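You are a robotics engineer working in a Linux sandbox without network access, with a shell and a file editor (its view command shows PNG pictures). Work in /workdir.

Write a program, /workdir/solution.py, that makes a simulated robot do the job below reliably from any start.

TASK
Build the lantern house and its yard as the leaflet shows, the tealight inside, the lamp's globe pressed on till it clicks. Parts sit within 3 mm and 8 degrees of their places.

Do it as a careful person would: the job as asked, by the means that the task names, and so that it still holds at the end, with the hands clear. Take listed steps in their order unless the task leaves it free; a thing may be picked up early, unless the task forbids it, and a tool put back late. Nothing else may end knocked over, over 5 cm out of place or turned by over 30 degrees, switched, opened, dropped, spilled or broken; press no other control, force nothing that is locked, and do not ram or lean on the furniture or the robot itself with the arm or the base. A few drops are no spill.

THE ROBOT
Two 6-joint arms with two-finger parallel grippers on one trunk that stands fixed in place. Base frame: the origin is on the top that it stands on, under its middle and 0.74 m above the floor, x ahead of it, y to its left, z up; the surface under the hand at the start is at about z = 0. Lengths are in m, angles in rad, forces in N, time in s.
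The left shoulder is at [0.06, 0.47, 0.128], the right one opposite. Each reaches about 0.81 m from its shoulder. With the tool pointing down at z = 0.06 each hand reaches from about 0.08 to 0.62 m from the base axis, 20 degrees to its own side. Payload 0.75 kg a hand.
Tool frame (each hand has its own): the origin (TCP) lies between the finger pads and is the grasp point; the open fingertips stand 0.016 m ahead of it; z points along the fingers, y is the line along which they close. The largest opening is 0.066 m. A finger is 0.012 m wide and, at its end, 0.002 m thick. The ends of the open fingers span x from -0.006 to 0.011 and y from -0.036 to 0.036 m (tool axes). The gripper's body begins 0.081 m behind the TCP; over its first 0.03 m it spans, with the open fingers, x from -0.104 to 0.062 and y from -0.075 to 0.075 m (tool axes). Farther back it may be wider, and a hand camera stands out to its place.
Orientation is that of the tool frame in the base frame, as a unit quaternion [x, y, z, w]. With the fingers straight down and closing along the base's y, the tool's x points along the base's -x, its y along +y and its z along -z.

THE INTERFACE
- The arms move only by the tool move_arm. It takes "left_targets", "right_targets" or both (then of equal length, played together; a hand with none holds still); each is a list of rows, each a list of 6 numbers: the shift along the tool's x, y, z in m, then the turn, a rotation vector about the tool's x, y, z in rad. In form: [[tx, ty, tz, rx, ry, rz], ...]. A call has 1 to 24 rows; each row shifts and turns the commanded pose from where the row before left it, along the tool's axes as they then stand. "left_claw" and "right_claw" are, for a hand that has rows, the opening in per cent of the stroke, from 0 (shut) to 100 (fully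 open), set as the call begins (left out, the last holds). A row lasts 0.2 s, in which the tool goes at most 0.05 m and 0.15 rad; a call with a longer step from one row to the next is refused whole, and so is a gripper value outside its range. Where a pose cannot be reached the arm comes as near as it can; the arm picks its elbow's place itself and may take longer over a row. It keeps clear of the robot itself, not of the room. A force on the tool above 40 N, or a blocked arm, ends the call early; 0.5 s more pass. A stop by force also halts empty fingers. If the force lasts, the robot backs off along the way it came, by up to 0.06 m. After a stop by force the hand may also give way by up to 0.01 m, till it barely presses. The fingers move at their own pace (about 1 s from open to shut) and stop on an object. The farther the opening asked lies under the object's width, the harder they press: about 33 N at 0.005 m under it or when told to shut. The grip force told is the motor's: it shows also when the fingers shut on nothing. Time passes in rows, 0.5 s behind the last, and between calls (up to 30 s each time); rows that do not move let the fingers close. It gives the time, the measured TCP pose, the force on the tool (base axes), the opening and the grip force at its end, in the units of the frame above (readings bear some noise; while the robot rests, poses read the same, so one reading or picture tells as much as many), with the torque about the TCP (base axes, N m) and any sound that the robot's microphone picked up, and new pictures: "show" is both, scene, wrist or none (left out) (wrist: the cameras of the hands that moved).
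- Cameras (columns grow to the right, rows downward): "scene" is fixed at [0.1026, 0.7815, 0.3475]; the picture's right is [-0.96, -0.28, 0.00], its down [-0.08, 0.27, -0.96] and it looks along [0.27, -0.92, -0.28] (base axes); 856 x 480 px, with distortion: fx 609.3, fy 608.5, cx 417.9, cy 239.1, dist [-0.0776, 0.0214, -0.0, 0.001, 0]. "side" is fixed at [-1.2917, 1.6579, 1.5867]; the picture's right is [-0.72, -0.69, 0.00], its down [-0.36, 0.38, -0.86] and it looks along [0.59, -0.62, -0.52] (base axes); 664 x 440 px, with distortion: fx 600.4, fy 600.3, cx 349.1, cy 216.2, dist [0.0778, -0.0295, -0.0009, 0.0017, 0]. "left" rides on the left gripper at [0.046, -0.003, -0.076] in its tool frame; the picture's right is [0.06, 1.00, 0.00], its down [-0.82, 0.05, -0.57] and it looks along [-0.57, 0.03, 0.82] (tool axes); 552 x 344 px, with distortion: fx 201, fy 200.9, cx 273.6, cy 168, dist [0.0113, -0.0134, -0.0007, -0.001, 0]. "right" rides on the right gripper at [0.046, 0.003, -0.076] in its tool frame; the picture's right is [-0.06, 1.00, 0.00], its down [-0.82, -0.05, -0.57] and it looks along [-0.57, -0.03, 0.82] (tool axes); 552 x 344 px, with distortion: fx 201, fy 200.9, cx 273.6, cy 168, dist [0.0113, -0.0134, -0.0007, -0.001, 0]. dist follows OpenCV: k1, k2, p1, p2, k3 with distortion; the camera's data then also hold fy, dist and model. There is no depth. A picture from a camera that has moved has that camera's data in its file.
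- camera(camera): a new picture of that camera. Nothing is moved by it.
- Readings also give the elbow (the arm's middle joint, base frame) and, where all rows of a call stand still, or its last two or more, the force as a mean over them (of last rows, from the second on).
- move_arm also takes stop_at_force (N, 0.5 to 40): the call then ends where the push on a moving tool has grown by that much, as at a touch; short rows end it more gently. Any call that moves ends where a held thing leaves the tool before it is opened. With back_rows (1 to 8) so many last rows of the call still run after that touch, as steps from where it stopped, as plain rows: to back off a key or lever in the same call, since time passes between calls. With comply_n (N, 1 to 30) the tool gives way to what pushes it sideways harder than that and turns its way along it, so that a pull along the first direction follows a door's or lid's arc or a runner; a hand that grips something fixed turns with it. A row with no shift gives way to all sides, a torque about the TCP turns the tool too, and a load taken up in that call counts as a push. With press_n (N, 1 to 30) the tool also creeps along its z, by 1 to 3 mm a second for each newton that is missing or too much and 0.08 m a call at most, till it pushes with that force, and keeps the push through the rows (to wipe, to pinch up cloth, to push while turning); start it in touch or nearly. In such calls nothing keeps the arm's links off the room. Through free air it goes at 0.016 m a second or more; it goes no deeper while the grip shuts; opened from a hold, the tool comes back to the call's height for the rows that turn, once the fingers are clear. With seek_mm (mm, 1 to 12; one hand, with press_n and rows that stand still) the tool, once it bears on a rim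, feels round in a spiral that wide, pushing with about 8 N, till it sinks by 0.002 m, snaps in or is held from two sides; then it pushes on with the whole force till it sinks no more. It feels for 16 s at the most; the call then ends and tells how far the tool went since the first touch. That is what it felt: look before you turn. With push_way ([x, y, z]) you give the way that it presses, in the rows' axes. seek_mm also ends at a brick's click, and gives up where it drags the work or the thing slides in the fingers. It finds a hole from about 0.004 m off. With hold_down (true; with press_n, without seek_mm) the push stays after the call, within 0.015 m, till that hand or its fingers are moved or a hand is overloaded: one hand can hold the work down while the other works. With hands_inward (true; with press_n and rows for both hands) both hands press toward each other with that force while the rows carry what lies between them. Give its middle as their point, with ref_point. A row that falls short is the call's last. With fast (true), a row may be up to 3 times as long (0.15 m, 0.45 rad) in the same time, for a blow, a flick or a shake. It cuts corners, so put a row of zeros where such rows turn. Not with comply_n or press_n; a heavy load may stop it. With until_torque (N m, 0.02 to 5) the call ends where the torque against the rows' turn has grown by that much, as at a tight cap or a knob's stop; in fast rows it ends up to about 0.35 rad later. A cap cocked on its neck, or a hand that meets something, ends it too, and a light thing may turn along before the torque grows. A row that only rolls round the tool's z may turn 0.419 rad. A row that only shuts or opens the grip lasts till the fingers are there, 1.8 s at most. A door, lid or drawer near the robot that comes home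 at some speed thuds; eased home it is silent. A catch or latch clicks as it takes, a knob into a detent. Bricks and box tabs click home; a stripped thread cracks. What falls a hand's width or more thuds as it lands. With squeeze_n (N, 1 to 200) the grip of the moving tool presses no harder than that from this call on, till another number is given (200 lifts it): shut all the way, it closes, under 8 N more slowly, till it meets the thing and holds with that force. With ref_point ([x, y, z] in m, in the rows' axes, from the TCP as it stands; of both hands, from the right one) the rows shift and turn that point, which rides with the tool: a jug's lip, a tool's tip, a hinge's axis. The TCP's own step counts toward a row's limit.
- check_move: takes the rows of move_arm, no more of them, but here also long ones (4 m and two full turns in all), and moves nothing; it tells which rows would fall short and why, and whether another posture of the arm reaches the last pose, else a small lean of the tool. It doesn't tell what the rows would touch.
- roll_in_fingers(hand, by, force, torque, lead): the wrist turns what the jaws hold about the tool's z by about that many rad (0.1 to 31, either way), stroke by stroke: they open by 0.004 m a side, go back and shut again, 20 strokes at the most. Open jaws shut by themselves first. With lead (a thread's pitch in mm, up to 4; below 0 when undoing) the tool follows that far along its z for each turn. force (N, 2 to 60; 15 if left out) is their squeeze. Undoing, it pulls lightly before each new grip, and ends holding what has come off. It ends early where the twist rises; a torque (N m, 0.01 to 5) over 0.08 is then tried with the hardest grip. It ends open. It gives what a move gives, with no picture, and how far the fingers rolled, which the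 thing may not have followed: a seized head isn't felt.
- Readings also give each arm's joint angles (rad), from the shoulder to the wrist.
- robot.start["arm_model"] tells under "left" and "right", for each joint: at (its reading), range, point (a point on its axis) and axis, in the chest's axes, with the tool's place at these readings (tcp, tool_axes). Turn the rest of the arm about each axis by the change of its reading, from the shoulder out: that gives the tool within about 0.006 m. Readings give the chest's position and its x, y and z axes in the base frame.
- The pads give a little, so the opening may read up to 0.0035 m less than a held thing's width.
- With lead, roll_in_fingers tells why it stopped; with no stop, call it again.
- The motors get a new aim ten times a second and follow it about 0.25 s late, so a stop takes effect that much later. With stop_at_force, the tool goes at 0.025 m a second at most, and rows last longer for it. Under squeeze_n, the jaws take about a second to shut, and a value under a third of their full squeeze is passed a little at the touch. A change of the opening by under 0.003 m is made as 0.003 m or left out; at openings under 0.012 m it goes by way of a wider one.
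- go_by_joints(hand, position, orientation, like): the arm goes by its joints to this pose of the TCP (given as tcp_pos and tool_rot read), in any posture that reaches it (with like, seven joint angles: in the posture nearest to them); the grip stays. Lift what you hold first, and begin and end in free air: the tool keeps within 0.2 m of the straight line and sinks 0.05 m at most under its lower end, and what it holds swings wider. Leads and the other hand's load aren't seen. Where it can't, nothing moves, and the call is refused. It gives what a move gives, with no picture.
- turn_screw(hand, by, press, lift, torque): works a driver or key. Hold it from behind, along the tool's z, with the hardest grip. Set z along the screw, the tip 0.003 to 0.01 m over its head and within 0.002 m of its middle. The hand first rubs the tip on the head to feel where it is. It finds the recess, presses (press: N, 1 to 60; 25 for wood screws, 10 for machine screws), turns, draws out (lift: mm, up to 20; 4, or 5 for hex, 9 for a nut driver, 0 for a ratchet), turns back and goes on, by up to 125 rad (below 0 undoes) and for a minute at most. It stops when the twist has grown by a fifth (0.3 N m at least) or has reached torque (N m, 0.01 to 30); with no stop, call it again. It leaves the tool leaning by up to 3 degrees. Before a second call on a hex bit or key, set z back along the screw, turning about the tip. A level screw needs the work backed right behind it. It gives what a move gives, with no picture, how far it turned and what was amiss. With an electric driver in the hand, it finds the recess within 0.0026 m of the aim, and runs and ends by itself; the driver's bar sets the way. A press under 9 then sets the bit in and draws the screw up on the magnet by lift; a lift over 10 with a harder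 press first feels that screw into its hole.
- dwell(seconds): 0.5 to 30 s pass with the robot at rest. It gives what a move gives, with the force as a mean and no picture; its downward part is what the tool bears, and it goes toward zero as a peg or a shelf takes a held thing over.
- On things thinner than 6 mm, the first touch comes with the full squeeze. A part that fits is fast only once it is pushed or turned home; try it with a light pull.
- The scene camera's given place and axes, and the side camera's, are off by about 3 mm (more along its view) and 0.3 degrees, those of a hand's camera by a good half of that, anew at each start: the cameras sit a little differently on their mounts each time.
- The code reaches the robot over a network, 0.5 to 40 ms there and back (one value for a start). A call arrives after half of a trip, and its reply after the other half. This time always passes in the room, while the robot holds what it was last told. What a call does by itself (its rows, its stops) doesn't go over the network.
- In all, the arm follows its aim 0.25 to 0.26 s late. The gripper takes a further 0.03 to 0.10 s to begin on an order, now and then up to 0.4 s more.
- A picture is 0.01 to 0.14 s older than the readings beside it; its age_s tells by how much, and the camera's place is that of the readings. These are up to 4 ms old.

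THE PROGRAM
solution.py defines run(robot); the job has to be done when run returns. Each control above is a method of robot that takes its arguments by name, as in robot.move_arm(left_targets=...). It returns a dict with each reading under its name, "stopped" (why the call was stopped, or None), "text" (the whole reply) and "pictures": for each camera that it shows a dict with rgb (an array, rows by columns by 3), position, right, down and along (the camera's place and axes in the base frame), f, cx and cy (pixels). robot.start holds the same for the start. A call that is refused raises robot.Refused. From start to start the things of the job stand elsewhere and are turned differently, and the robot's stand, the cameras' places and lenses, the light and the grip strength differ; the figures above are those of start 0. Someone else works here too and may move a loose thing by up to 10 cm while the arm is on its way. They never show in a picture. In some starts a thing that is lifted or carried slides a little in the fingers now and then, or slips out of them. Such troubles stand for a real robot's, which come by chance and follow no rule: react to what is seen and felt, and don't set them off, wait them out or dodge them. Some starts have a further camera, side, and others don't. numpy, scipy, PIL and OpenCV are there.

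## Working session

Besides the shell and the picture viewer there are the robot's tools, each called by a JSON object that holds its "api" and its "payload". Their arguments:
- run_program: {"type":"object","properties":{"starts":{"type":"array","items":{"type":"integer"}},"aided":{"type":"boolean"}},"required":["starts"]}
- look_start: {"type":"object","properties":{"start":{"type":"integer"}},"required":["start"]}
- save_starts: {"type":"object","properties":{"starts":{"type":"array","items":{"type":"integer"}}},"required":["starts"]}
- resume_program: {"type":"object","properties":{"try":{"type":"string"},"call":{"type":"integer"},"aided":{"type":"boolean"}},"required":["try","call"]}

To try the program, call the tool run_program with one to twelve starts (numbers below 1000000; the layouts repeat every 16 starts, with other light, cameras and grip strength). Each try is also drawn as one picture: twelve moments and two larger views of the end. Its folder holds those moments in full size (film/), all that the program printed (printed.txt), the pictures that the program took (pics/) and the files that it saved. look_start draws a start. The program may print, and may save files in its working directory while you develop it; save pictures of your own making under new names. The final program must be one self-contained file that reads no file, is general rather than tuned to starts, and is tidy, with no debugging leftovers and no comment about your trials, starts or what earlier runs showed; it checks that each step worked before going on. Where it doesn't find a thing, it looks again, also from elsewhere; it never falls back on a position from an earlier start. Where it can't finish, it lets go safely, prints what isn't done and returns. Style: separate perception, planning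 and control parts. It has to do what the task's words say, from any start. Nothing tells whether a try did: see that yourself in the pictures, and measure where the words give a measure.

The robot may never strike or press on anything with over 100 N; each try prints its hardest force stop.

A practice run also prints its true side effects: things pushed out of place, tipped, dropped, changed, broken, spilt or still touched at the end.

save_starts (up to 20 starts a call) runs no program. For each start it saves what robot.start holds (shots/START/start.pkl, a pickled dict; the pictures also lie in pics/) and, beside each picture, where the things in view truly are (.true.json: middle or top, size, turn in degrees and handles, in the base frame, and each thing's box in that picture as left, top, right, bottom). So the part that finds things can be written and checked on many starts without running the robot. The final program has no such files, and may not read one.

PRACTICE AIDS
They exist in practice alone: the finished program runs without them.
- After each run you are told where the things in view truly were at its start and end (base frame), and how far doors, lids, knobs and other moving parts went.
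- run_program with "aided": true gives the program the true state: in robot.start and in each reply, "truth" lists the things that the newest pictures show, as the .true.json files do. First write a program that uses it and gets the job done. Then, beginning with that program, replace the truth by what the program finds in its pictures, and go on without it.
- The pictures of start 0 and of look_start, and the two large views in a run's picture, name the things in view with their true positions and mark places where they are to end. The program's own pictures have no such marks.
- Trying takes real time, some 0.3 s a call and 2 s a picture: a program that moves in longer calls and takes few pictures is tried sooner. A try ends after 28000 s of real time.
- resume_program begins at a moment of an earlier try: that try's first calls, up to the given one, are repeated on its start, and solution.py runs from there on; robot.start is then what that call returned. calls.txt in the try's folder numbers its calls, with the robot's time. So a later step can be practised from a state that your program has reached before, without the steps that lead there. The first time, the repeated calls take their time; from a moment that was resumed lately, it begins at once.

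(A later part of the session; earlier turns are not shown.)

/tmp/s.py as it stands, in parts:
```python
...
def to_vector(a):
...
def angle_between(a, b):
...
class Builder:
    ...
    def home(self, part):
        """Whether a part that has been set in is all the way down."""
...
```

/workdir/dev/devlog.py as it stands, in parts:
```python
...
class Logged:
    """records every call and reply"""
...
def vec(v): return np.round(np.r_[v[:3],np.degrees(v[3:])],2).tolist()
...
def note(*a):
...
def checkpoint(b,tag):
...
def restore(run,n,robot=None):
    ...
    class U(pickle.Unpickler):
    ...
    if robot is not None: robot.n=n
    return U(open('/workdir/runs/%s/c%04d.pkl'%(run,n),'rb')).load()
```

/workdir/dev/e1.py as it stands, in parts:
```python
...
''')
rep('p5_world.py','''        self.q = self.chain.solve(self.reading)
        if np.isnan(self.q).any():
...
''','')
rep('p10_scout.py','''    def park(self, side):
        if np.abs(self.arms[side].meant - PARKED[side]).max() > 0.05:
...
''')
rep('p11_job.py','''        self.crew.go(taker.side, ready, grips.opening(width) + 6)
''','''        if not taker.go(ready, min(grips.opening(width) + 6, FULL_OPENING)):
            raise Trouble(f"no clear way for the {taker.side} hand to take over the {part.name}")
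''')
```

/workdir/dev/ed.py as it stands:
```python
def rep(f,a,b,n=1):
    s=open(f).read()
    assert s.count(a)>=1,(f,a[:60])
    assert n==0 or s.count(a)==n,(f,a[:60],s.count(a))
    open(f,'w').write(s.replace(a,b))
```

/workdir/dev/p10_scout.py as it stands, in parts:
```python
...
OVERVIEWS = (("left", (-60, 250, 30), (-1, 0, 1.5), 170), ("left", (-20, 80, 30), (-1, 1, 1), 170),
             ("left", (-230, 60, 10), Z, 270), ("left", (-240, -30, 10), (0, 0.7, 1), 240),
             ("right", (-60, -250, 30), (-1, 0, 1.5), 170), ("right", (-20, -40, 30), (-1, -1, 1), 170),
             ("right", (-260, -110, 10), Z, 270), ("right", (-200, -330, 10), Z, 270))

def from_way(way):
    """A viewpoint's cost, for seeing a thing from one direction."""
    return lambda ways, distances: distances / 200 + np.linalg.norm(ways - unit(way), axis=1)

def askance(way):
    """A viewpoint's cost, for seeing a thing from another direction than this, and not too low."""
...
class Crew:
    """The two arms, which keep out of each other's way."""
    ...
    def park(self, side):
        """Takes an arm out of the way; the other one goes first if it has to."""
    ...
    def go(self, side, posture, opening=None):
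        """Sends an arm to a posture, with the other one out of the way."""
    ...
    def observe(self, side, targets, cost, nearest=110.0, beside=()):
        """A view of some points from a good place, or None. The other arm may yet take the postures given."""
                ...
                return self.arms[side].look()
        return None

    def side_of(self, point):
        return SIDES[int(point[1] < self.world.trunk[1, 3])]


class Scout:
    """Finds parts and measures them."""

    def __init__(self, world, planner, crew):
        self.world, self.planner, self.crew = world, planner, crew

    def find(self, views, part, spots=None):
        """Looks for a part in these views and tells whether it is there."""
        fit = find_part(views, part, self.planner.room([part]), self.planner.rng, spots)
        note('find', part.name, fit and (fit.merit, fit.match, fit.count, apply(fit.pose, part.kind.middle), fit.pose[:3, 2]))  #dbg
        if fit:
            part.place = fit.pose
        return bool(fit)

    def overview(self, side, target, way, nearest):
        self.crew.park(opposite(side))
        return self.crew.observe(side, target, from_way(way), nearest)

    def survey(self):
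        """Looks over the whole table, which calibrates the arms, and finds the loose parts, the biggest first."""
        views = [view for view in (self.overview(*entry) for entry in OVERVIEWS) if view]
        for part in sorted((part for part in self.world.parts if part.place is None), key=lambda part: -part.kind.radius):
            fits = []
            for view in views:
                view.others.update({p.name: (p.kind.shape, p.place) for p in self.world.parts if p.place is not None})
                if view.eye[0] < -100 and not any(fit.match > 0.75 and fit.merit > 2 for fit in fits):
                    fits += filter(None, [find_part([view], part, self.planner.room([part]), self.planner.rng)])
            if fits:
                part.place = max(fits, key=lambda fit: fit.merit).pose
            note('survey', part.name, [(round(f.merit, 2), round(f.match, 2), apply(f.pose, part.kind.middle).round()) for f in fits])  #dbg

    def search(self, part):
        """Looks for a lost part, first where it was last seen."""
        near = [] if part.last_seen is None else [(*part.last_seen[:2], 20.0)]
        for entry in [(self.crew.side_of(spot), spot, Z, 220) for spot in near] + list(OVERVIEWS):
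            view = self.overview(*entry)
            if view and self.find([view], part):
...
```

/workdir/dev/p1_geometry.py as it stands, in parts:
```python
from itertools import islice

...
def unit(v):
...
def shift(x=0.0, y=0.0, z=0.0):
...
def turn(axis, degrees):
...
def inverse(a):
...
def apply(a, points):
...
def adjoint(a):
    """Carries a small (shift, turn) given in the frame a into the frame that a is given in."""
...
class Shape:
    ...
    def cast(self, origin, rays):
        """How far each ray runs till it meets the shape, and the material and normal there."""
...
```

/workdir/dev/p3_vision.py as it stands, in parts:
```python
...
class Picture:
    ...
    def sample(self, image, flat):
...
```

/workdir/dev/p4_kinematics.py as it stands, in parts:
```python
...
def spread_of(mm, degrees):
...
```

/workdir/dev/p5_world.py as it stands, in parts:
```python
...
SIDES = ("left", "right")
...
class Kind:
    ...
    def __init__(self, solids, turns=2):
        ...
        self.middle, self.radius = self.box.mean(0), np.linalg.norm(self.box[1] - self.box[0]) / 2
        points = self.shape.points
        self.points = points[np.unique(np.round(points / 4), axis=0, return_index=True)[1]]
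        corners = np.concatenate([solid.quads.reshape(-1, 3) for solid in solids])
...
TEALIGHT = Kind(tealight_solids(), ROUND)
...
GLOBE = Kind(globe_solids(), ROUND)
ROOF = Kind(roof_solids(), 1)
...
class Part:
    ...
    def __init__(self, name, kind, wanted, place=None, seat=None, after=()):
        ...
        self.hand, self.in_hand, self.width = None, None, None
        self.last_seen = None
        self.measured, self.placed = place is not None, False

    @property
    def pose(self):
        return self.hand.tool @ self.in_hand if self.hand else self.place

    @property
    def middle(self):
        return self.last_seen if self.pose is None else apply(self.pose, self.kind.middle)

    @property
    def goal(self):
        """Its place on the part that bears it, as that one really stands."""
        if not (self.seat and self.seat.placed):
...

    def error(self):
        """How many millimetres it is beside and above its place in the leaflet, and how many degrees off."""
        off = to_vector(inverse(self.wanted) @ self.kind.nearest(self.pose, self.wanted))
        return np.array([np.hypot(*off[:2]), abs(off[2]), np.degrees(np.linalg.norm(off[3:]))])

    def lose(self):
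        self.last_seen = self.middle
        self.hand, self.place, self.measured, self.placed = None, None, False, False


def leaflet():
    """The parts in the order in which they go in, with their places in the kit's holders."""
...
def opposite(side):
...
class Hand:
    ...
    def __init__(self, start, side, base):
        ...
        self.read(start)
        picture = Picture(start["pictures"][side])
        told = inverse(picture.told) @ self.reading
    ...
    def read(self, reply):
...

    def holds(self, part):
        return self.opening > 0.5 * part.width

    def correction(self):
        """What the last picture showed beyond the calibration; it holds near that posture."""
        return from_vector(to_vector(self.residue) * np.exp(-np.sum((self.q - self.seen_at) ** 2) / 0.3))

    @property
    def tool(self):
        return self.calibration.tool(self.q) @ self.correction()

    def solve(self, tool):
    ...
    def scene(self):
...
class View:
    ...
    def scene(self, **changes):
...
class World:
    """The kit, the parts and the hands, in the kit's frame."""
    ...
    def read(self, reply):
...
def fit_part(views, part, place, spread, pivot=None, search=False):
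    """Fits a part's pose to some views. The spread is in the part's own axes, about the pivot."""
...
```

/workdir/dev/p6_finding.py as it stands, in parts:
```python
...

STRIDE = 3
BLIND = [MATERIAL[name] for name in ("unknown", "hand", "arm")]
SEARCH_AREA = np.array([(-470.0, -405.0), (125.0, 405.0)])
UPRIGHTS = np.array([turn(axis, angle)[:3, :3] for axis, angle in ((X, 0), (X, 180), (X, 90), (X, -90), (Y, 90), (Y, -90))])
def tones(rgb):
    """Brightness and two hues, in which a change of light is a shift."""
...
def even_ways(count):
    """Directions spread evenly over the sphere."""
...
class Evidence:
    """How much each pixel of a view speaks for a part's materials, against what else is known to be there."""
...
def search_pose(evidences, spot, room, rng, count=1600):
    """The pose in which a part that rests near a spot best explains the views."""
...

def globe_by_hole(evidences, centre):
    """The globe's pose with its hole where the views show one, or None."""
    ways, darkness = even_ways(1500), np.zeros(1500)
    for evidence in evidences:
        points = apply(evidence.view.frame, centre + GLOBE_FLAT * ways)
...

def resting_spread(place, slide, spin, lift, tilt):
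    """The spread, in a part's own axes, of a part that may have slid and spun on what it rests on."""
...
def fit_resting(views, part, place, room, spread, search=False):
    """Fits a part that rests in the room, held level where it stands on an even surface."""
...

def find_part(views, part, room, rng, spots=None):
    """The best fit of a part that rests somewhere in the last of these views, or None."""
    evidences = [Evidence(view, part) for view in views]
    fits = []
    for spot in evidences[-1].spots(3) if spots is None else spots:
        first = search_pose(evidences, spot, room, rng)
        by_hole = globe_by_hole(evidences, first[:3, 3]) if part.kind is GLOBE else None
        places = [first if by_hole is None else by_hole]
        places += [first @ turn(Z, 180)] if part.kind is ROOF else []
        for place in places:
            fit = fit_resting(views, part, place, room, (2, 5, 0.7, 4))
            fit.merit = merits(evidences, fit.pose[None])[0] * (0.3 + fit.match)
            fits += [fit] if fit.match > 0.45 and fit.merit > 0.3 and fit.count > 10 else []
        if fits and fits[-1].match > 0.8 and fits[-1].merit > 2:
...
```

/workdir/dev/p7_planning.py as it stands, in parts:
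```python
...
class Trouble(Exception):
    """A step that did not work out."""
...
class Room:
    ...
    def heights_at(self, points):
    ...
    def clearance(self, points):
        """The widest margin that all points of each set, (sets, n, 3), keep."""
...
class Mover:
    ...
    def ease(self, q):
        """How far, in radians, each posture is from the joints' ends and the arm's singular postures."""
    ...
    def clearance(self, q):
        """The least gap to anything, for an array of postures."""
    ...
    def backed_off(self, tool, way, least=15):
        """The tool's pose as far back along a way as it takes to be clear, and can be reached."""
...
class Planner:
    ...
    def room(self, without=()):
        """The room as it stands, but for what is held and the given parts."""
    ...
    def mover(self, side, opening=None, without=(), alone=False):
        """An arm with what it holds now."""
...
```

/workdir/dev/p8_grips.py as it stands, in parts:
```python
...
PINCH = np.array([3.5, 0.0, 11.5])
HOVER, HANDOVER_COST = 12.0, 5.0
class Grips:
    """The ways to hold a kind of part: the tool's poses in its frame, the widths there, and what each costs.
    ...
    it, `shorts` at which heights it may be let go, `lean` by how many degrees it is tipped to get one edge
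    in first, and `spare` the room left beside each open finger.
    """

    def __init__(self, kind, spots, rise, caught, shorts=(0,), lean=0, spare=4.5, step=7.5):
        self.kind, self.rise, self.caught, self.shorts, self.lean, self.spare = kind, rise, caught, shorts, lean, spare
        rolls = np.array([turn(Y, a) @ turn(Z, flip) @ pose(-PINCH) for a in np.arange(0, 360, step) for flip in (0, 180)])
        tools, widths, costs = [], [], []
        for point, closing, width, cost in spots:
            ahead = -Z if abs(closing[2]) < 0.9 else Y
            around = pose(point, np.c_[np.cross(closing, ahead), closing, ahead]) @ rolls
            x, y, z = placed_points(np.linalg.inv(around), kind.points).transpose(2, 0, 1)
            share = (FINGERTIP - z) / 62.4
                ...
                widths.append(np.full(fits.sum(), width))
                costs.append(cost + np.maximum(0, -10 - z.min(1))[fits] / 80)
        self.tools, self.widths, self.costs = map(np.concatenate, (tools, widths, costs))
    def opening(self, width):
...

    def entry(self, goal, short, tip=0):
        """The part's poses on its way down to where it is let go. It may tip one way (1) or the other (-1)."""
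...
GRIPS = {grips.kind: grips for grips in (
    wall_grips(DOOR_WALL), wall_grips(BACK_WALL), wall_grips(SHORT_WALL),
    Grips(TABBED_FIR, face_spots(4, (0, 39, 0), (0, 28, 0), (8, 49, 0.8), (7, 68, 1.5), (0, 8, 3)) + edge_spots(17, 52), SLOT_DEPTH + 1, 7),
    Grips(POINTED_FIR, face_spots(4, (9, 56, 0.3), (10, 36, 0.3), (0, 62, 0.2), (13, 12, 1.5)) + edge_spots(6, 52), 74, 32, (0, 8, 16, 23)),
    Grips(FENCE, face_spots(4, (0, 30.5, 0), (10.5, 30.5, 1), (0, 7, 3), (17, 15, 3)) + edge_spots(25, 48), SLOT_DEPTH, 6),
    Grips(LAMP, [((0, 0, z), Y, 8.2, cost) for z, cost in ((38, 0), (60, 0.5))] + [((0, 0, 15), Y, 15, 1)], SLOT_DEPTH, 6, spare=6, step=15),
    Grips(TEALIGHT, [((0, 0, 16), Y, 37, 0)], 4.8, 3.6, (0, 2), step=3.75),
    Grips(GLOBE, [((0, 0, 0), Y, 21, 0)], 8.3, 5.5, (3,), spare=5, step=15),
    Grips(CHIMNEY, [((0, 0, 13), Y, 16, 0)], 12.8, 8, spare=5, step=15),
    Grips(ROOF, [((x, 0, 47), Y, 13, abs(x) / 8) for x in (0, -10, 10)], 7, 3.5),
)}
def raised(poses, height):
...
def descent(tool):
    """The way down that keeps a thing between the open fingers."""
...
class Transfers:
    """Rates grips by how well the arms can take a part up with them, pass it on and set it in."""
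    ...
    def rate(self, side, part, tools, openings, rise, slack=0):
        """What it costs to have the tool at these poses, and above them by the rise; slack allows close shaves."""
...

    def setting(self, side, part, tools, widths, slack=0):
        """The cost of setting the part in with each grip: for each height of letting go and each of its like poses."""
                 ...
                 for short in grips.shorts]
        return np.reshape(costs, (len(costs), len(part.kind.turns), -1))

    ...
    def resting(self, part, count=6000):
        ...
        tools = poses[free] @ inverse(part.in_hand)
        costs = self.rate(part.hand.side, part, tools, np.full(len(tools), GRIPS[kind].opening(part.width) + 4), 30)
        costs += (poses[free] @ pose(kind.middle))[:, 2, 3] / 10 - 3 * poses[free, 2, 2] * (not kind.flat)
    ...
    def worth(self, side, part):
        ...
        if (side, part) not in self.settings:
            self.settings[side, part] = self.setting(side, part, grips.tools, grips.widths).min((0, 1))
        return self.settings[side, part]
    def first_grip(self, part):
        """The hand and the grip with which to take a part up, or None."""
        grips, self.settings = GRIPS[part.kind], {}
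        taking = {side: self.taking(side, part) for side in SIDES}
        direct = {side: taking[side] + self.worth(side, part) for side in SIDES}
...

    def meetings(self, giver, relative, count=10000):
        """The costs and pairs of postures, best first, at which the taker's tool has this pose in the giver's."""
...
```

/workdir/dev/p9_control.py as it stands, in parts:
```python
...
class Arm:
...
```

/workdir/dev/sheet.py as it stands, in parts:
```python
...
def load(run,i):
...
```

```bash
cd /workdir/dev; cat > e2.py <<'EOF'
from ed import rep
rep('p5_world.py','''        self.last_seen = None
''','''        self.last_seen, self.doubted_at = None, None
''')
rep('p5_world.py','''    def lose(self):
        self.last_seen = self.middle
        self.hand, self.place, self.measured, self.placed = None, None, False, False
''','''    def lose(self, guess=None):
        self.last_seen = self.middle
        self.hand, self.place, self.measured, self.placed = None, guess, False, False
''')
rep('p6_finding.py','''SEARCH_AREA = np.array([(-470.0, -405.0), (125.0, 405.0)])''','''SEARCH_AREA = np.array([(-450.0, -500.0), (118.0, 405.0)])''')
rep('p6_finding.py','''def find_part(views, part, room, rng, spots=None):
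    """The best fit of a part that rests somewhere in the last of these views, or None."""
    evidences = [Evidence(view, part) for view in views]
    fits = []
    for spot in evidences[-1].spots(3) if spots is None else spots:
        first = search_pose(evidences, spot, room, rng)
        by_hole = globe_by_hole(evidences, first[:3, 3]) if part.kind is GLOBE else None
        places = [first if by_hole is None else by_hole]
        places += [first @ turn(Z, 180)] if part.kind is ROOF else []
''','''def find_part(views, part, room, rng, guess=None):
    """The best fit of a part that rests near a guessed pose or anywhere in the last of these views, or None."""
    evidences = [Evidence(view, part) for view in views]
    fits = []
    for spot in evidences[-1].spots(3) if guess is None else [apply(guess, part.kind.middle)]:
        places = [search_pose(evidences, spot, room, rng)]
        places += [places[0] @ turn(Z, 180)] if part.kind is ROOF else []
        places += [] if guess is None else [guess]
        if part.kind is GLOBE:
            places = [turned_to_hole(evidences, place)[0] for place in places]
''')
rep('p6_finding.py','''def globe_by_hole(evidences, centre):
    """The globe's pose with its hole where the views show one, or None."""
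    ways, darkness = even_ways(1500), np.zeros(1500)
''','''def turned_to_hole(evidences, place):
    """The globe's pose with its hole where the views show one, and whether they do."""
    centre, ways, darkness = place[:3, 3], even_ways(1500), np.zeros(1500)
''')
rep('p6_finding.py','''        return None
    return pose(centre, Rotation.align_vectors([darkness @ ways], [-Z])[0].as_matrix())
''','''        return place, False
    return pose(centre, Rotation.align_vectors([darkness @ ways], [-place[:3, 2]])[0].as_matrix() @ place[:3, :3]), True
''')
rep('p8_grips.py','''    in first, and `spare` the room left beside each open finger.
    """

    def __init__(self, kind, spots, rise, caught, shorts=(0,), lean=0, spare=4.5, step=7.5):
        self.kind, self.rise, self.caught, self.shorts, self.lean, self.spare = kind, rise, caught, shorts, lean, spare
        rolls = np.array([turn(Y, a) @ turn(Z, flip) @ pose(-PINCH) for a in np.arange(0, 360, step) for flip in (0, 180)])
        tools, widths, costs = [], [], []
        for point, closing, width, cost in spots:
''','''    in first, and `spare` the least room left beside each open finger. With `deeper`, the fingers had best
    reach so much farther past the spot.
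    """

    def __init__(self, kind, spots, rise, caught, shorts=(0,), lean=0, spare=4.5, step=7.5, deeper=0.0):
        self.kind, self.rise, self.caught, self.shorts, self.lean, self.spare = kind, rise, caught, shorts, lean, spare
        rolls = np.array([turn(Y, a) @ turn(Z, flip) @ pose(-PINCH) for a in np.arange(0, 360, step) for flip in (0, 180)])
        tools, widths, costs = [], [], []
        for (point, closing, width, cost), depth in product(spots, {0.0, deeper}):
''')
rep('p8_grips.py','''closing, ahead]) @ rolls
''','''closing, ahead]) @ rolls @ shift(z=depth)
''')
rep('p8_grips.py','''costs.append(cost + np.maximum''','''costs.append(cost + 1.5 * (deeper - depth) + np.maximum''')
rep('p8_grips.py','''Grips(TEALIGHT, [((0, 0, 16), Y, 37, 0)], 4.8''','''Grips(TEALIGHT, [((0, 0, z), Y, 37, cost) for z, cost in ((12, 0), (14, 2), (16, 4))], 4.8''')
rep('p8_grips.py''',''''(3,), spare=5, step=15)'''[1:],'''(3,), spare=5, step=15, deeper=2.3)''')
rep('p8_grips.py','''((x, 0, 47), Y, 13''','''((x, 0, 45.7), Y, 13''')
rep('p1_geometry.py','from itertools import islice','from itertools import islice, product')
rep('p8_grips.py','''    def setting(self, side, part, tools, widths, slack=0):''','''    def widest_opening(self, side, part, tool, width):
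        """The widest opening that the room around a resting part leaves the fingers."""
        openings = np.minimum(GRIPS[part.kind].opening(width) + np.array([14, 9, 5, 0]), FULL_OPENING)
        q = self.world.hands[side].solve(raised(tool, 1.0))[None]
        gaps = [self.planner.mover(side, opening, [part]).clearance(q)[0] for opening in openings]
        return openings[np.minimum(gaps, 5).argmax()]

    def setting(self, side, part, tools, widths, slack=0):''')
rep('p8_grips.py','''    def meetings(self, giver''','''    def showing(self, part, way):
        """The postures of the holding arm and the other one at which its camera sees a part from this way, or None."""
        mount = self.world.hands[opposite(part.hand.side)].calibration.mount
        aside = Rotation.align_vectors([-way], [(0, -0.42, 1)])[0].as_matrix()
        cameras = [part.in_hand @ turn(way, roll) @ pose(135 * way, aside) for roll in range(0, 360, 45)]
        options = [self.meetings(part.hand.side, camera @ inverse(mount), 3000) for camera in cameras]
        return min(((costs[0], pairs[0]) for costs, pairs in options if len(costs)), key=lambda o: o[0], default=(0, None))[1]

    def meetings(self, giver''')
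s=open('p10_scout.py').read()
a=s.index('    def side_of(self, point):')
s=s[:a]+'''    def side_of(self, point):
        """The hand that is best placed to look at a point: a free one, else the nearer."""
        busy = [part.hand.side for part in self.world.parts if part.hand]
        return opposite(busy[0]) if busy else SIDES[int(point[1] < self.world.trunk[1, 3])]


class Scout:
    """Finds parts and measures them."""

    def __init__(self, world, planner, crew):
        self.world, self.planner, self.crew = world, planner, crew

    def find(self, views, part, guess=None):
        """Looks for a part in these views and tells whether it is there."""
        fit = find_part(views, part, self.planner.room([part]), self.planner.rng, guess)
        note('find', part.name, fit and (fit.merit, fit.match, fit.count, apply(fit.pose, part.kind.middle), fit.pose[:3, 2]))  #dbg
        if fit:
            part.place = fit.pose
        return bool(fit)

    def overview(self, side, target, way, nearest):
        self.crew.park(opposite(side))
        return self.crew.observe(side, target, from_way(way), nearest)

    def survey(self):
        """Looks over the whole table, which calibrates the arms, and finds the loose parts, the biggest first."""
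        views = [view for view in (self.overview(*entry) for entry in OVERVIEWS) if view]
        for part in sorted((part for part in self.world.parts if part.place is None), key=lambda part: -part.kind.radius):
            fits = []
            for view in views:
                view.others.update({p.name: (p.kind.shape, p.place) for p in self.world.parts if p.place is not None})
                if view.eye[0] < -100 and not any(fit.match > 0.75 and fit.merit > 2 for fit in fits):
                    fits += filter(None, [find_part([view], part, self.planner.room([part]), self.planner.rng)])
            if fits:
                part.place = max(fits, key=lambda fit: fit.merit).pose
            elif part.kind is ROOF:
                self.locate(part)
                part.measured = False
            note('survey', part.name, [(round(f.merit, 2), round(f.match, 2), apply(f.pose, part.kind.middle).round()) for f in fits])  #dbg

    def confirm(self, part):
        """Measures a part in two close views, and tells whether it is about where it is thought to be."""
        views = self.close_views(part)
        part.measured = bool(views) and self.find(views, part, part.place)
        return part.measured

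    def search(self, part, looks=14):
        """Looks for a lost part, first about where it was last seen, then where it has not looked yet."""
        spots = np.mgrid[tuple(slice(low, high, 25) for low, high in SEARCH_AREA.T)].reshape(2, -1).T
        spots = np.c_[spots, self.planner.room().heights_at(spots) + 8]
        chance = np.where(spots[:, 0] < -100, 0.06, 0.03) * (spots[:, 2] < 100)
        if part.last_seen is not None:
            chance *= 1 + 25 * np.exp(-np.sum((spots - part.last_seen)[:, :2] ** 2, axis=1) / 150 ** 2)
        nearness = np.exp(-np.sum((spots[:, None, :2] - spots[:, :2]) ** 2, axis=2) / 70 ** 2)
        for _ in range(looks):
            best = (nearness @ chance * (spots[:, 2] < 40)).argmax()
            way = Z + 0.3 * self.planner.rng.normal(size=3) * (1, 1, 0)
            view = self.overview(self.crew.side_of(spots[best]), spots[best] + 10 * Z, way, 220)
            chance *= 1 - 0.6 * nearness[best]
            if view:
                chance[view.shows(spots, 380)] *= 0.15
                if self.find([view], part) and self.confirm(part):
                    return True
                part.place = None
        return False

    def close_views(self, part):
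        side, nearest = self.crew.side_of(part.middle), 105 + part.kind.radius
        self.crew.park(opposite(side))
        first = self.crew.observe(side, part.middle, from_way(Z), nearest)
        way = unit(first.eye - part.middle) if first else Z
        return list(filter(None, [first, self.crew.observe(side, part.middle, askance(way), nearest)]))

    def locate(self, part):
        """Makes sure that a resting part's pose is known well enough to plan a grip."""
        if part.measured or part.place is not None and self.confirm(part):
            return
        believed = part.place
        part.lose()
        if not self.search(part):
            part.place = believed
            raise Trouble(f"the {part.name} was not found")

    def refit(self, part, views, spread, sure=LEAST_MATCH):
        """Measures a resting part anew, and tells whether the views allow that it is there."""
        fit = fit_resting(views, part, part.place, self.planner.room([part]), spread, True)
        if fit.expected >= 20 and fit.match >= sure:
            part.place = fit.pose
        return fit.expected < 20 or fit.match >= LEAST_MATCH

    def check(self, part, views, spread, sure=LEAST_MATCH):
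        """As refit; views that speak against a place call for a closer look, unless that has borne it out."""
        if not self.refit(part, views, spread, sure):
            if part.doubted_at is None or np.linalg.norm(part.middle - part.doubted_at) > 4:
                part.doubted_at, part.measured = part.middle, False
                raise Trouble(f"the {part.name} does not seem to be where it was")

    def refit_held(self, part, views):
        """Measures how a part sits in the fingers, between which it may have slid and swung."""
        tool = inverse(part.in_hand)
        axes = adjoint(pose(rotation=tool[:3, :3]))
        fit = fit_part(views, part, part.pose, axes @ spread_of((3, 0.8, 3), (2, 6, 2)) @ axes.T, apply(tool, PINCH), True)
        if fit.match < LEAST_MATCH:
            raise Trouble(f"the {part.name} was not seen in the fingers")
        part.in_hand = inverse(part.hand.tool) @ fit.pose
'''
open('p10_scout.py','w').write(s)
rep('p6_finding.py','''STRIDE = 3
''','''STRIDE, LEAST_MATCH = 3, 0.45
''')
rep('p6_finding.py','fit.match > 0.45 and fit.merit','fit.match > LEAST_MATCH and fit.merit')
rep('p5_world.py','''    @property
    def eye(self):
        return inverse(self.frame)[:3, 3]
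''','''    @property
    def eye(self):
        return inverse(self.frame)[:3, 3]

    def shows(self, points, reach):
        """Which of these points lie in the picture, within reach and behind nothing that is known."""
        seen = apply(self.frame, points)
        shown = self.picture.holds(seen, 12) & (np.linalg.norm(seen, axis=1) < reach)
        shown[shown] = cast(self.scene(), seen[shown, :2] / seen[shown, 2:])[0] > seen[shown, 2]
        return shown
''')
EOF
python3 e2.py; grep -n "deeper" p8_grips.py | head -20
```

```text
17:    in first, and `spare` the least room left beside each open finger. With `deeper`, the fingers had best
21:    def __init__(self, kind, spots, rise, caught, shorts=(0,), lean=0, spare=4.5, step=7.5, deeper=0.0):
25:        for (point, closing, width, cost), depth in product(spots, {0.0, deeper}):
35:                costs.append(cost + 1.5 * (deeper - depth) + np.maximum(0, -10 - z.min(1))[fits] / 80)
79:    Grips(GLOBE, [((0, 0, 0), Y, 21, 0)], 8.3, 5.5, (3,), spare=5, step=15, deeper=2.3),
```

```bash
cd /workdir/dev; cat > p11_job.py <<'EOF'
from p10_scout import *
#--
# =====================================================================================
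# Control: the job
# =====================================================================================

ALLOWED_HEIGHT = 2.0
NUDGED, SEATED, LEANING = (1.5, 3, 0.4, 2), (0.5, 1, 2, 1.2), (0.7, 2, 0.4, 2)
WIGGLE = np.array([(0.5, 1, 0), (-0.5, -1, 0), (-1, 0.5, 0), (1, -0.5, 0)])
DITHER = ((0, 0), (0, 0), (0.3, 0.3), (-0.3, -0.3), (-0.5, 0.5), (0.5, -0.5))
PECKS = ((0, 0), (2.5, 0), (-2.5, 0), (0, 2.5), (0, -2.5), (5, 0), (-5, 0))


class Handler:
    """The single acts with a part: taking it up, passing it on, setting it in and pressing it home."""

    def __init__(self, world, planner, crew, scout):
        self.world, self.planner, self.crew, self.scout = world, planner, crew, scout
        self.arms, self.transfers = crew.arms, Transfers(world, planner)

    def arms_for(self, part):
        """The arm that holds a part, and the other one."""
        return self.arms[part.hand.side], self.arms[opposite(part.hand.side)]

    def withdraw(self, side, way=-Z, least=20):
        arm = self.arms[side]
        arm.line(self.planner.mover(side).backed_off(arm.hand.tool, way, least))

    def close_on(self, arm, part, width):
        """Shuts a hand on a part and checks that it got the right width of it."""
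        before = arm.hand.opening
        arm.grip(0)
        note('closed', part.name, arm.hand.opening, width)  #dbg
        if abs(arm.hand.opening + 0.8 - width) > 1.5 + 0.03 * width:
            arm.grip(before)
            raise Trouble(f"the fingers missed the {part.name}")
        part.in_hand, part.hand, part.width = inverse(arm.hand.tool) @ part.pose, arm.hand, width

    def take(self, part):
        plan = self.transfers.first_grip(part)
        if plan is None:
            part.measured = False
            raise Trouble(f"no grip on the {part.name} is in reach")
        (side, index), grips = plan, GRIPS[part.kind]
        arm, grip, width = self.arms[side], grips.tools[index], grips.widths[index]
        way = descent(part.place @ grip)
        hover = self.planner.mover(side, FULL_OPENING).backed_off(part.place @ grip, way, 35)
        self.crew.go(side, arm.hand.solve(hover), FULL_OPENING)
        before = part.place
        self.scout.check(part, [arm.look()], NUDGED)
        tool = part.kind.nearest(part.place, before) @ grip
        arm.grip(self.transfers.widest_opening(side, part, tool, width))
        part.measured = False
        arm.approach(pose(-14 * way) @ tool, 1.5, way=way)
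        arm.approach(tool, 0.8, way=way)
        self.close_on(arm, part, width)
        self.withdraw(side, least=25)

    def hand_over(self, part, plan):
        (_, index, postures), grips = plan, GRIPS[part.kind]
        (giver, taker), grip, width = self.arms_for(part), grips.tools[index], grips.widths[index]
        self.crew.go(giver.side, postures[0][0])
        mover = self.planner.mover(taker.side, FULL_OPENING)
        behind = (taker.hand.solve(part.pose @ grip @ shift(z=-back)) for back in range(70, 30, -10))
        if not taker.go(next((q for q in behind if mover.ease(q) > 0), postures[0][1]), grips.opening(width + 6)):
            raise Trouble(f"no clear way for the {taker.side} hand to take over the {part.name}")
        before, given = part.pose, part.width
        self.scout.refit_held(part, [giver.look(), taker.look()])
        tool = part.kind.nearest(part.pose, before) @ grip
        try:
            taker.approach(tool @ shift(z=-25), 1.5, way=tool[:3, 2])
            taker.approach(tool, 1.0, way=tool[:3, 2])
            self.close_on(taker, part, width)
            giver.grip(grips.opening(given + 4))
        finally:
            free = self.arms_for(part)[1]
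            free.line(free.hand.tool @ shift(z=-50))

    def find_hole(self, part):
        """Shows the globe in the fingers to the other hand's camera, to see which way its hole points."""
        (arm, helper), tool = self.arms_for(part), inverse(part.in_hand)
        for way in (-Z, tool[:3, 2], tool[:3, 0], -tool[:3, 0]):
            postures = self.transfers.showing(part, way)
            if postures is not None:
                self.crew.go(arm.side, postures[0])
                if helper.go(postures[1]) and self.scout.refit_hole(part, helper.look()):
                    return
        self.put_down(part)
        raise Trouble(f"the hole of the {part.name} was not seen")

    def setting(self, part, goals=None):
        """The pose and the height of letting go that suit the present grip best, or None."""
        goals = part.goal @ part.kind.turns if goals is None else goals
        costs = self.transfers.setting(part.hand.side, part, goals, inverse(part.in_hand)[None], np.array([part.width]), 1)
        short, variant, _ = np.unravel_index(costs.argmin(), costs.shape)
        return (goals[variant], GRIPS[part.kind].shorts[short]) if np.isfinite(costs.min()) else None

    def bring(self, part):
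        """Gets a part into a hand that can set it in, and tells how."""
        if not part.hand:
            self.take(part)
        for _ in range(3):
            if part.kind is GLOBE:
                self.find_hole(part)
            setting = self.setting(part)
            if setting:
                return setting
            plans = (self.transfers.next_grip(part.hand.side, part, inverse(part.in_hand), part.width, hops) for hops in (1, 2))
            plan = next(filter(None, plans), None)
            if plan is None:
                break
            self.hand_over(part, plan)
        self.put_down(part)
        raise Trouble(f"the {part.name} cannot be set in with this grip")

    def watch(self, part, postures):
        """Brings the free hand's camera to where it sees what the holding hand's cannot."""
        tool = part.hand.tool
        own = unit(apply(tool, part.hand.calibration.mount[:3, 3]) - part.middle)

        def cost(ways, distances):
            facing = np.abs(ways @ tool[:3, 1])
            slant = 1.5 * (1 - facing) if part.kind.flat else np.abs(ways @ own) + np.abs(facing - 0.5)
            return distances / 150 + slant + np.abs(ways[:, 2] - 0.5)

        view = self.crew.observe(opposite(part.hand.side), [apply(part.pose, part.kind.foot + 3 * Z), part.middle], cost,
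                                 100 + 0.5 * part.kind.radius, postures)
        if view is None:
            raise Trouble(f"no view of the {part.name}")
        return view

    def wiggle(self, part, place):
        """Shakes a part that stands on the rim of its place, and tells whether it went in."""
        arm, tool = self.arms_for(part)[0], place @ inverse(part.in_hand)
        for size in (0.7, 1.3):
            arm.wiggle(tool, size * WIGGLE @ place[:3, :3].T)
            note('wiggled', part.beyond(place))  #dbg
            if part.beyond(place)[2] < 3:
                return True
        return False

    def peck(self, part, place):
        """Lifts a part that is stuck halfway a little and sets it down here and there; tells whether it went on."""
        arm, level = self.arms_for(part)[0], place @ shift(z=part.beyond(place)[2])
        for x, y in PECKS:
            for height in (3.5, -6):
                arm.line(level @ shift(x, y, height) @ inverse(part.in_hand), 10)
                note('peck', x, y, height, part.beyond(level))  #dbg
            if part.beyond(level)[2] < -3:
                return True
        return False

    def lower(self, part, path):
        """Leads a held part down a path into its place, as far as it goes with a light push."""
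        arm, grips = self.arms_for(part)[0], GRIPS[part.kind]
        for place in path:
            arm.line(place @ inverse(part.in_hand), 10)
            lag = part.beyond(place)
            note('lower', place[2, 3], lag)  #dbg
            if lag[2] >= 3:
                if not (self.peck if grips.halfway(part) else self.wiggle)(part, place):
                    return
            elif grips.halfway(part):
                arm.bias[:2] -= 0.5 * lag[:2]

    def set_in(self, part):
        goal, short = self.bring(part)
        (arm, helper), grips = self.arms_for(part), GRIPS[part.kind]
        hover = raised(goal, grips.rise + HOVER) @ inverse(part.in_hand)
        self.crew.go(arm.side, arm.hand.solve(self.planner.mover(arm.side).backed_off(hover, -Z, 0)))
        arm.line(hover)
        views = [arm.look(), self.watch(part, [arm.hand.solve(raised(goal, short) @ inverse(part.in_hand))])]
        self.scout.refit_held(part, views)
        for dither in DITHER[:3 if part.kind is GLOBE else None]:
            if part.seat:
                self.scout.check(part.seat, views, LEANING, 0.7)
            goal = part.kind.nearest(part.goal, part.pose) @ shift(*dither)
            if grips.halfway(part):
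                path = [place for place in grips.entry(goal, short) if place[2, 3] < part.pose[2, 3] - 3]
            else:
                goal, short = self.setting(part, goal[None]) or (None, None)
                if goal is None:
                    raise Trouble(f"the {part.name} has slid too far in the fingers")
                first, *path = self.transfers.entry(part, goal, short)
                arm.approach(first @ inverse(part.in_hand), 0.4, apply(part.in_hand, part.kind.foot), rounds=8)
            self.lower(part, path)
            views = [arm.look(), helper.look()]
            self.scout.refit_held(part, views)
            note('set', part.name, short, vec(part.offset()))  #dbg
            if grips.holds(part):
                break
            if not grips.halfway(part):
                arm.line(raised(goal, grips.rise + HOVER) @ inverse(part.in_hand))
                views = [arm.look(), helper.look()]
                self.scout.refit_held(part, views)
        else:
            raise Trouble(f"the {part.name} did not go in")
        part.place, part.hand, part.placed, part.doubted_at = goal, None, True, None
        arm.grip(grips.opening(part.width))
        self.withdraw(arm.side, descent(arm.hand.tool), 25 + short)
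        self.scout.check(part, [arm.look(), helper.look()], SEATED)
        part.measured = True
        note('RESULT', part.name, part.error())  #dbg

    def press(self, part):
        """Presses a part down with the fingertips: lightly, or harder and harder till the globe clicks."""
        opening, forces = (7.0, (6, 10, 14, 18, 22, 26)) if part.kind is GLOBE else (0.0, (4, 7))
        tips = np.array([turn(Z, a) @ turn(Y, 180 + b) @ shift(-PINCH[0], 0, -FINGERTIP)
                         for a in range(0, 360, 15) for b in (0, -15, 15, -30, 30)])

        def top():
            return pose(apply(part.place, (0, 0, 9.9 if part.kind is GLOBE else part.kind.top)))

        rated = {side: self.transfers.rate(side, part, top() @ tips, np.full(len(tips), opening), 20) + 30 * (1 + tips[:, 2, 2])
                 for side in SIDES}
        side = min(SIDES, key=lambda side: rated[side].min())
        if not np.isfinite(rated[side].min()):
            raise Trouble(f"the {part.name} cannot be pressed down")
        arm, tip = self.arms[side], tips[rated[side].argmin()]
        self.crew.go(side, arm.hand.solve(raised(top() @ tip, 20)), opening)
        self.scout.check(part, [arm.look()], SEATED)
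        arm.approach(raised(top() @ tip, 3), 0.6)
        arm.line(raised(top() @ tip, -1.5))
        for force in forces:
            if not (part.kind is GLOBE and self.crew.heard_click()):
                arm.push(-force * Z)
                note('press', force, arm.miss(top() @ tip))  #dbg
        self.withdraw(side)
        self.scout.check(part, self.scout.close_views(part), SEATED)
        note('RESULT', part.name, part.error())  #dbg

    def put_down(self, part):
        """Lets go of a held part just over a free place."""
        arm = self.arms_for(part)[0]
        tool = self.transfers.resting(part)
        self.crew.go(arm.side, arm.hand.solve(raised(tool, 30)))
        arm.approach(raised(tool, 1), 1.5)
        part.lose(part.pose)
        arm.grip(GRIPS[part.kind].opening(part.width + 4))
        self.withdraw(arm.side, descent(arm.hand.tool), 25)

    def recover(self):
        """Takes note of what has left the fingers, and gets the hands clear."""
        for part in self.world.parts:
            if part.hand and not part.hand.holds(part):
                below = (place for place in (part.place, part.goal) if np.linalg.norm((place - part.pose)[:2, 3]) < 12)
                part.lose(next(below, None))
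        for side in SIDES:
            if self.planner.mover(side, alone=True).clearance(self.arms[side].hand.q[None])[0] < 12:
                self.withdraw(side)


class Builder:
    """Goes through the leaflet, and goes back to what has not worked out."""

    def __init__(self, robot):
        self.world = World(robot.start)
        for side in SIDES:
            self.world.view(side, robot.start["pictures"][side])
        self.planner = Planner(self.world)
        self.crew = Crew(robot, self.world, self.planner)
        self.scout = Scout(self.world, self.planner, self.crew)
        self.handler = Handler(self.world, self.planner, self.crew, self.scout)

    def persist(self, tries, step, *arguments):
        """Tries a step till it works, and tells whether it did."""
        for count in range(tries):
            try:
                if count:
                    self.handler.recover()
                step(*arguments)
                return True
            except (Trouble, ArithmeticError, LookupError, ValueError) as trouble:
                print(f"Setback: {trouble}.")
                note('TROUBLE', trouble, '' if isinstance(trouble, Trouble) else __import__('traceback').format_exc()); checkpoint(self, 'trouble')  #dbg
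        return False

    def done(self, part):
        """Whether a part is known to be in its place and all the way down."""
        if not (part.placed and part.measured):
            return False
        return self.crew.heard_click() if part.kind is GLOBE else part.error()[1] < ALLOWED_HEIGHT

    def install(self, part):
        for other in (*part.after, part):
            if not (other.hand or other.measured):
                self.scout.locate(other)
                other.placed = GRIPS[other.kind].holds(other)
            if not (other is part or other.placed):
                raise Trouble(f"the {other.name} has left its place")
        if not part.placed:
            self.handler.set_in(part)
        for _ in range(2):
            if not self.done(part):
                self.handler.press(part)
        if not self.done(part):
            part.placed = False
            raise Trouble(f"the {part.name} is not all the way down")

    def work_through(self, parts):
        """Puts in what is missing; tells whether the hands are free to go on."""
        for part in parts:
            checkpoint(self, part.name) if not self.done(part) else None  #dbg
            if not self.done(part) and all(map(self.done, part.after)) and not self.persist(5, self.install, part):
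                self.persist(2, self.handler.recover)
                if part.hand and not self.persist(3, self.handler.put_down, part):
                    return False
        return True

    def build(self):
        """Builds the kit, and returns the names of the parts that are not in their places."""
        self.persist(3, self.scout.survey)
        for _ in range(3):
            if not self.work_through(self.world.parts):
                break
            self.persist(2, self.scout.inspect)
            if all(map(self.done, self.world.parts)):
                break
        for side in SIDES:
            self.persist(2, self.crew.park, side)
        return [part.name for part in self.world.parts if not self.done(part)]


def run(robot):
    robot = Logged(robot)  #dbg
    missing = Builder(robot).build()
    print("Not done: " + ", ".join(missing) + "." if missing else "The lantern house and its yard are built.")
EOF
cat > e3.py <<'EOF'
from ed import rep
rep('p5_world.py','''    def error(self):
        """How many millimetres it is beside and above its place in the leaflet, and how many degrees off."""
''','''    def offset(self):
        """Its shift and turn from its goal."""
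        return to_vector(inverse(self.kind.nearest(self.goal, self.pose)) @ self.pose)

    def beyond(self, place):
        """How far its foot is from where this pose has it."""
        return apply(self.pose, self.kind.foot) - apply(place, self.kind.foot)

    def error(self):
        """How many millimetres it is beside and above its place in the leaflet, and how many degrees off."""
''')
rep('p5_world.py','''        points = self.shape.points
        self.points =''','''        points, self.foot = self.shape.points, self.box[0] * Z
        self.points =''')
rep('p8_grips.py','''    def entry(self, goal, short, tip=0):''','''    def holds(self, part):
        """Whether a part is so far into its place that this guides it."""
        off = part.offset()
        return abs(off[2]) < self.caught and np.hypot(*off[:2]) < 4.5 and np.linalg.norm(off[3:]) < np.radians(20)

    def halfway(self, part):
        """Whether a part is well on its way into its place, but not yet guided by it."""
        off = part.offset()
        return self.caught <= off[2] < self.rise - 14 and np.hypot(*off[:2]) < 10

    def entry(self, goal, short, tip=0):''')
rep('p8_grips.py','''    def setting(self, side, part, tools, widths, slack=0):
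        """The cost of setting the part in with each grip: for each height of letting go and each of its like poses."""
        grips = GRIPS[part.kind]
        tools = (part.goal @ part.kind.turns[:, None] @ tools).reshape(-1, 4, 4)
        openings = np.tile(grips.opening(widths), len(part.kind.turns))
''','''    def setting(self, side, part, goals, tools, widths, slack=0):
        """The cost of setting the part in with each grip: for each height of letting go and each of these poses."""
        grips = GRIPS[part.kind]
        tools = (goals[:, None] @ tools).reshape(-1, 4, 4)
        openings = np.tile(grips.opening(widths), len(goals))
''')
rep('p8_grips.py','(len(costs), len(part.kind.turns), -1))','(len(costs), len(goals), -1))')
rep('p8_grips.py','''self.setting(side, part, grips.tools, grips.widths).min((0, 1))''','''self.setting(side, part, part.goal @ part.kind.turns, grips.tools, grips.widths).min((0, 1))''')
rep('p8_grips.py','''        grips, self.settings = GRIPS[part.kind], {}
''','''        grips, self.settings = GRIPS[part.kind], {}
''')
rep('p8_grips.py','GRIPS[kind].opening(part.width) + 4)','GRIPS[kind].opening(part.width + 4))')
rep('p8_grips.py','np.minimum(GRIPS[part.kind].opening(width) + np.array([14, 9, 5, 0]), FULL_OPENING)','GRIPS[part.kind].opening(width + np.array([14, 9, 5, 0]))')
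rep('p10_scout.py','''    def side_of(self, point):''','''    def heard_click(self):
        return any(arm.clicks for arm in self.arms.values())

    def side_of(self, point):''')
rep('p10_scout.py','''        fit = fit_part(views, part, part.pose, axes @ spread_of((3, 0.8, 3), (2, 6, 2)) @ axes.T, apply(tool, PINCH), True)
        if fit.match < LEAST_MATCH:
            raise Trouble(f"the {part.name} was not seen in the fingers")
        part.in_hand = inverse(part.hand.tool) @ fit.pose
''','''        fits = []
        for spread in (spread_of((3, 0.8, 3), (2, 6, 2)), spread_of((6, 1.2, 6), (3, 18, 3))):
            if not fits or fits[0].match < 0.65:
                fits.append(fit_part(views, part, part.pose, axes @ spread @ axes.T, apply(tool, PINCH), True))
        fit = max(fits, key=Fit.support)
        if fit.match < LEAST_MATCH:
            raise Trouble(f"the {part.name} was not seen in the fingers")
        part.in_hand = inverse(part.hand.tool) @ fit.pose

    def refit_hole(self, part, view):
        """Measures which way the hole of the globe in the fingers points, and tells whether the view shows it."""
        place = fit_part([view], part, part.pose, spread_of(3, 0.1), search=True).pose
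        place, shown = turned_to_hole([view], part, place)
        fit = fit_part([view], part, place, spread_of(1, 6))
        note('hole', shown, fit.match, angle_between(fit.pose[:3, 2], part.pose[:3, 2]))  #dbg
        if shown and fit.match > LEAST_MATCH:
            part.in_hand = inverse(part.hand.tool) @ pose(part.pose[:3, 3], fit.pose[:3, :3])
        return shown and fit.match > LEAST_MATCH

    def inspect(self):
        """Looks over what has been built; a part that is not seen in its place has to be located anew."""
        views = list(filter(None, (self.overview(*entry) for entry in INSPECTIONS)))
        for part in self.world.parts:
            if part.placed and part.kind is not TEALIGHT and views:
                part.measured &= self.refit(part, views, SEATED, np.inf)
''')
rep('p10_scout.py','''

def from_way(way):''','''INSPECTIONS = (("left", (-10, 50, 70), (-1, 1, 0.9), 200), ("right", (0, -50, 70), (-1, -1, 0.9), 200))
# How far a resting part may have slid, spun, risen and tilted since it was measured
NUDGED, SEATED, LEANING = (1.5, 3, 0.4, 2), (0.5, 1, 2, 1.2), (0.7, 2, 0.4, 2)


def from_way(way):''')
rep('p11_job.py','''NUDGED, SEATED, LEANING = (1.5, 3, 0.4, 2), (0.5, 1, 2, 1.2), (0.7, 2, 0.4, 2)
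''','')
rep('p11_job.py','''        self.scout.refit_held(part, views)
        for dither''','''        self.scout.refit_held(part, views)
        if part.kind is GLOBE:
            arm.clicks = helper.clicks = 0
        for dither''')
s=open('p6_finding.py').read(); a=s.index('def turned_to_hole'); b=s.index('def resting_spread')
s=s[:a]+'''def turned_to_hole(views, part, place):
    """The globe's pose with its hole where the views show one, and whether they do."""
    centre, ways, darkness = place[:3, 3], even_ways(1500), np.zeros(1500)
    for view in views:
        points = apply(view.frame, centre + GLOBE_FLAT * ways)
        flat, others = points[:, :2] / points[:, 2:], {name: item for name, item in view.scene().items() if name != part.name}
        shown = (ways @ unit(view.eye - centre) > 0.3) & (cast(others, flat)[0] > points[:, 2]) & view.picture.holds(points)
        if shown.any():
            seen = view.picture.sample(tones(cv2.GaussianBlur(view.picture.rgb, (0, 0), 0.8)), flat)
            seen -= np.median(seen[shown], axis=0)
            darkness += shown * (seen[:, 2] < -0.1) * np.maximum(-0.45 - seen[:, 0], 0)
    gathered = (ways @ ways.T > 0.93) @ darkness
    note('darkness', gathered.max(), darkness.sum())  #dbg
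    if gathered.max() < 3:
        return place, False
    hole = (darkness * (ways @ ways[gathered.argmax()] > 0.85)) @ ways
    return pose(centre, Rotation.align_vectors([hole], [-place[:3, 2]])[0].as_matrix() @ place[:3, :3]), True


'''+s[b:]
s=s.replace('turned_to_hole(evidences, place)[0]','turned_to_hole(views, part, place)[0]')
open('p6_finding.py','w').write(s)
# dev: restore old checkpoints into the new classes
rep('devlog.py','''    return U(open('/workdir/runs/%s/c%04d.pkl'%(run,n),'rb')).load()
''','''    b=U(open('/workdir/runs/%s/c%04d.pkl'%(run,n),'rb')).load()
    import p11_job as J
    p=J.Planner(b.world); b.planner.ground=p.ground; b.planner.rooms={}
    b.handler=J.Handler(b.world,b.planner,b.crew,b.scout)
    for q in b.world.parts:
        if not hasattr(q,'doubted_at'):
            q.doubted_at=None; q.measured=q.measured or q.placed
        q.wanted=next(r.wanted for r in J.leaflet() if r.name==q.name)
    return b
''')
EOF
python3 e3.py; cat > ../solution.py <<'EOF'
import sys; sys.path.insert(0,'/workdir/dev')
from p11_job import *
import p11_job
def run(robot):
    robot=Logged(robot); b=restore('021_start40',300,robot)
    H=b.handler; entry=H.transfers.entry
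    offs={'1':(3.5,0),'2':(-3.5,0),'3':(0,3.5)}
    H.transfers.entry=lambda part,goal,short: [p@shift(*offs[part.name[-1]]) if p[2,3]>52 else p for p in entry(part,goal,short)]
    p11_job.checkpoint=lambda *a:None
    b.work_through(b.world.parts[8:11])
EOF
python3 t1.py 0 2>&1 | tail -22
```

```text
start 0
plan tealight right 5.034321645276297 direct 5.034321645276297 [ 0.  0. 14.] [-0.13  0.   -0.99]
     5.2s
plan wall 1 left 2.000126445160171 direct 2.000126445160171 [ 0.  0. 52.] [ 0.5   0.   -0.87]
plan wall 2 left 3.040977338773499 direct 3.040977338773499 [ 0.  0. 56.] [ 0.71  0.   -0.71]
plan wall 3 left 7.169904589725359 direct 7.169904589725359 [-14.   0.  54.] [ 0.87 -0.   -0.5 ]
plan wall 4 left 2.5158037382173233 direct 2.5158037382173233 [-8.  0. 52.] [-0.61  0.   -0.79]
plan tabbed fir half 1 right 3.767778789869123 direct 3.767778789869123 [ 7.  0. 68.] [ 0.71  0.   -0.71]
plan tabbed fir half 2 right 1.3298466020701156 direct 1.3298466020701156 [ 0. -0. 39.] [-0.13  0.   -0.99]
plan tabbed fir half 3 right 1.2517068826639364 direct 1.2517068826639364 [ 0.  0. 39.] [ 0.13  0.   -0.99]
plan pointed fir half 1 right 5.3731249528103415 direct 5.3731249528103415 [ 0.  0. 62.] [-0.92  0.   -0.38]
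plan pointed fir half 2 right 3.0360238196327076 direct 3.0360238196327076 [ 0.  0. 62.] [-0.13  0.   -0.99]
plan pointed fir half 3 right 2.768264239551563 direct 2.768264239551563 [ 0.  0. 62.] [ 0.13  0.   -0.99]
plan fence 1 left 1.1885323246171642 direct 1.1885323246171642 [ 0.   0.  30.5] [-0.13  0.   -0.99]
plan fence 2 left 1.2672903687773474 direct 1.2672903687773474 [ 0.   0.  30.5] [ 0.13  0.   -0.99]
plan fence 3 left 1.30063358070775 direct 1.30063358070775 [ 0.   0.  30.5] [ 0.13  0.   -0.99]
plan lamp post right 1.475142506845849 direct 1.475142506845849 [ 0. -0. 38.] [-0.18  0.18 -0.97]
plan globe right 16.952106122225537 direct inf [-0.  -0.   2.3] [-0. -0.  1.]
     4.4s
plan roof left 1.8989133754040366 direct 1.8989133754040366 [ 0.   0.  45.7] [ 0.61  0.   -0.79]
plan chimney right 4.837060863007498 direct 4.837060863007498 [ 0.  0. 13.] [ 0.87  0.   -0.5 ]
```

{"api": "resume_program", "payload": {"try": "021_start40", "call": 300}}

```text
start 40: the program ran to its end; ended at 871 s after 114 calls; force stops 0; side effects: none; picture: runs/023_start40/film.png
truly, at the start (base frame, m): battery tealight middle [0.225, -0.197, 0.027], turned 50.0 degrees; door wall middle [0.264, 0.286, 0.041], turned -90.0 degrees; two window wall middle [0.332, 0.286, 0.041], turned -90.0 degrees; short wall middle [0.4, 0.286, 0.041], turned -90.0 degrees; short wall middle [0.468, 0.286, 0.041], turned -90.0 degrees; picket fence middle [0.264, 0.176, 0.031], turned -90.0 degrees; picket fence middle [0.332, 0.176, 0.031], turned -90.0 degrees; picket fence middle [0.4, 0.176, 0.031], turned -90.0 degrees; tabbed fir half middle [0.335, -0.249, 0.052], turned -90.0 degrees; pointed fir half middle [0.334, -0.354, 0.049], turned -90.0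 degrees; tabbed fir half middle [0.403, -0.249, 0.052], turned -90.0 degrees; pointed fir half middle [0.402, -0.354, 0.049], turned -90.0 degrees; tabbed fir half middle [0.471, -0.249, 0.052], turned -90.0 degrees; pointed fir half middle [0.47, -0.354, 0.049], turned -90.0 degrees; lamp post middle [0.254, -0.294, 0.052], turned -90.0 degrees; snowy roof middle [0.25, 0.042, 0.042], turned 47.0 degrees
truly, at the end (base frame, m): battery tealight middle [0.454, -0.034, 0.043], turned -31.0 degrees; door wall middle [0.423, -0.034, 0.057], turned 90.0 degrees; two window wall middle [0.487, -0.035, 0.057], turned 90.0 degrees; short wall middle [0.455, -0.074, 0.057], turned 180.0 degrees; short wall middle [0.455, 0.005, 0.057], turned 180.0 degrees; picket fence middle [0.264, 0.176, 0.031], turned -90.0 degrees; picket fence middle [0.332, 0.176, 0.031], turned -90.0 degrees; picket fence middle [0.4, 0.176, 0.031], turned -90.0 degrees; tabbed fir half middle [0.467, 0.06, 0.056], turned -90.0 degrees; pointed fir half middle [0.467, 0.061, 0.065], turned 0.0 degrees; tabbed fir half middle [0.468, -0.13, 0.056], turned -90.0 degrees; pointed fir half middle [0.468, -0.13, 0.065], turned 0.0 degrees; tabbed fir half middle [0.382, -0.129, 0.056], turned -90.0 degrees; pointed fir half middle [0.382, -0.129, 0.065], turned 180.0 degrees; lamp post middle [0.254, -0.294, 0.052], turned -90.0 degrees; snowy roof middle [0.25, 0.042, 0.042], turned 47.0 degrees
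```

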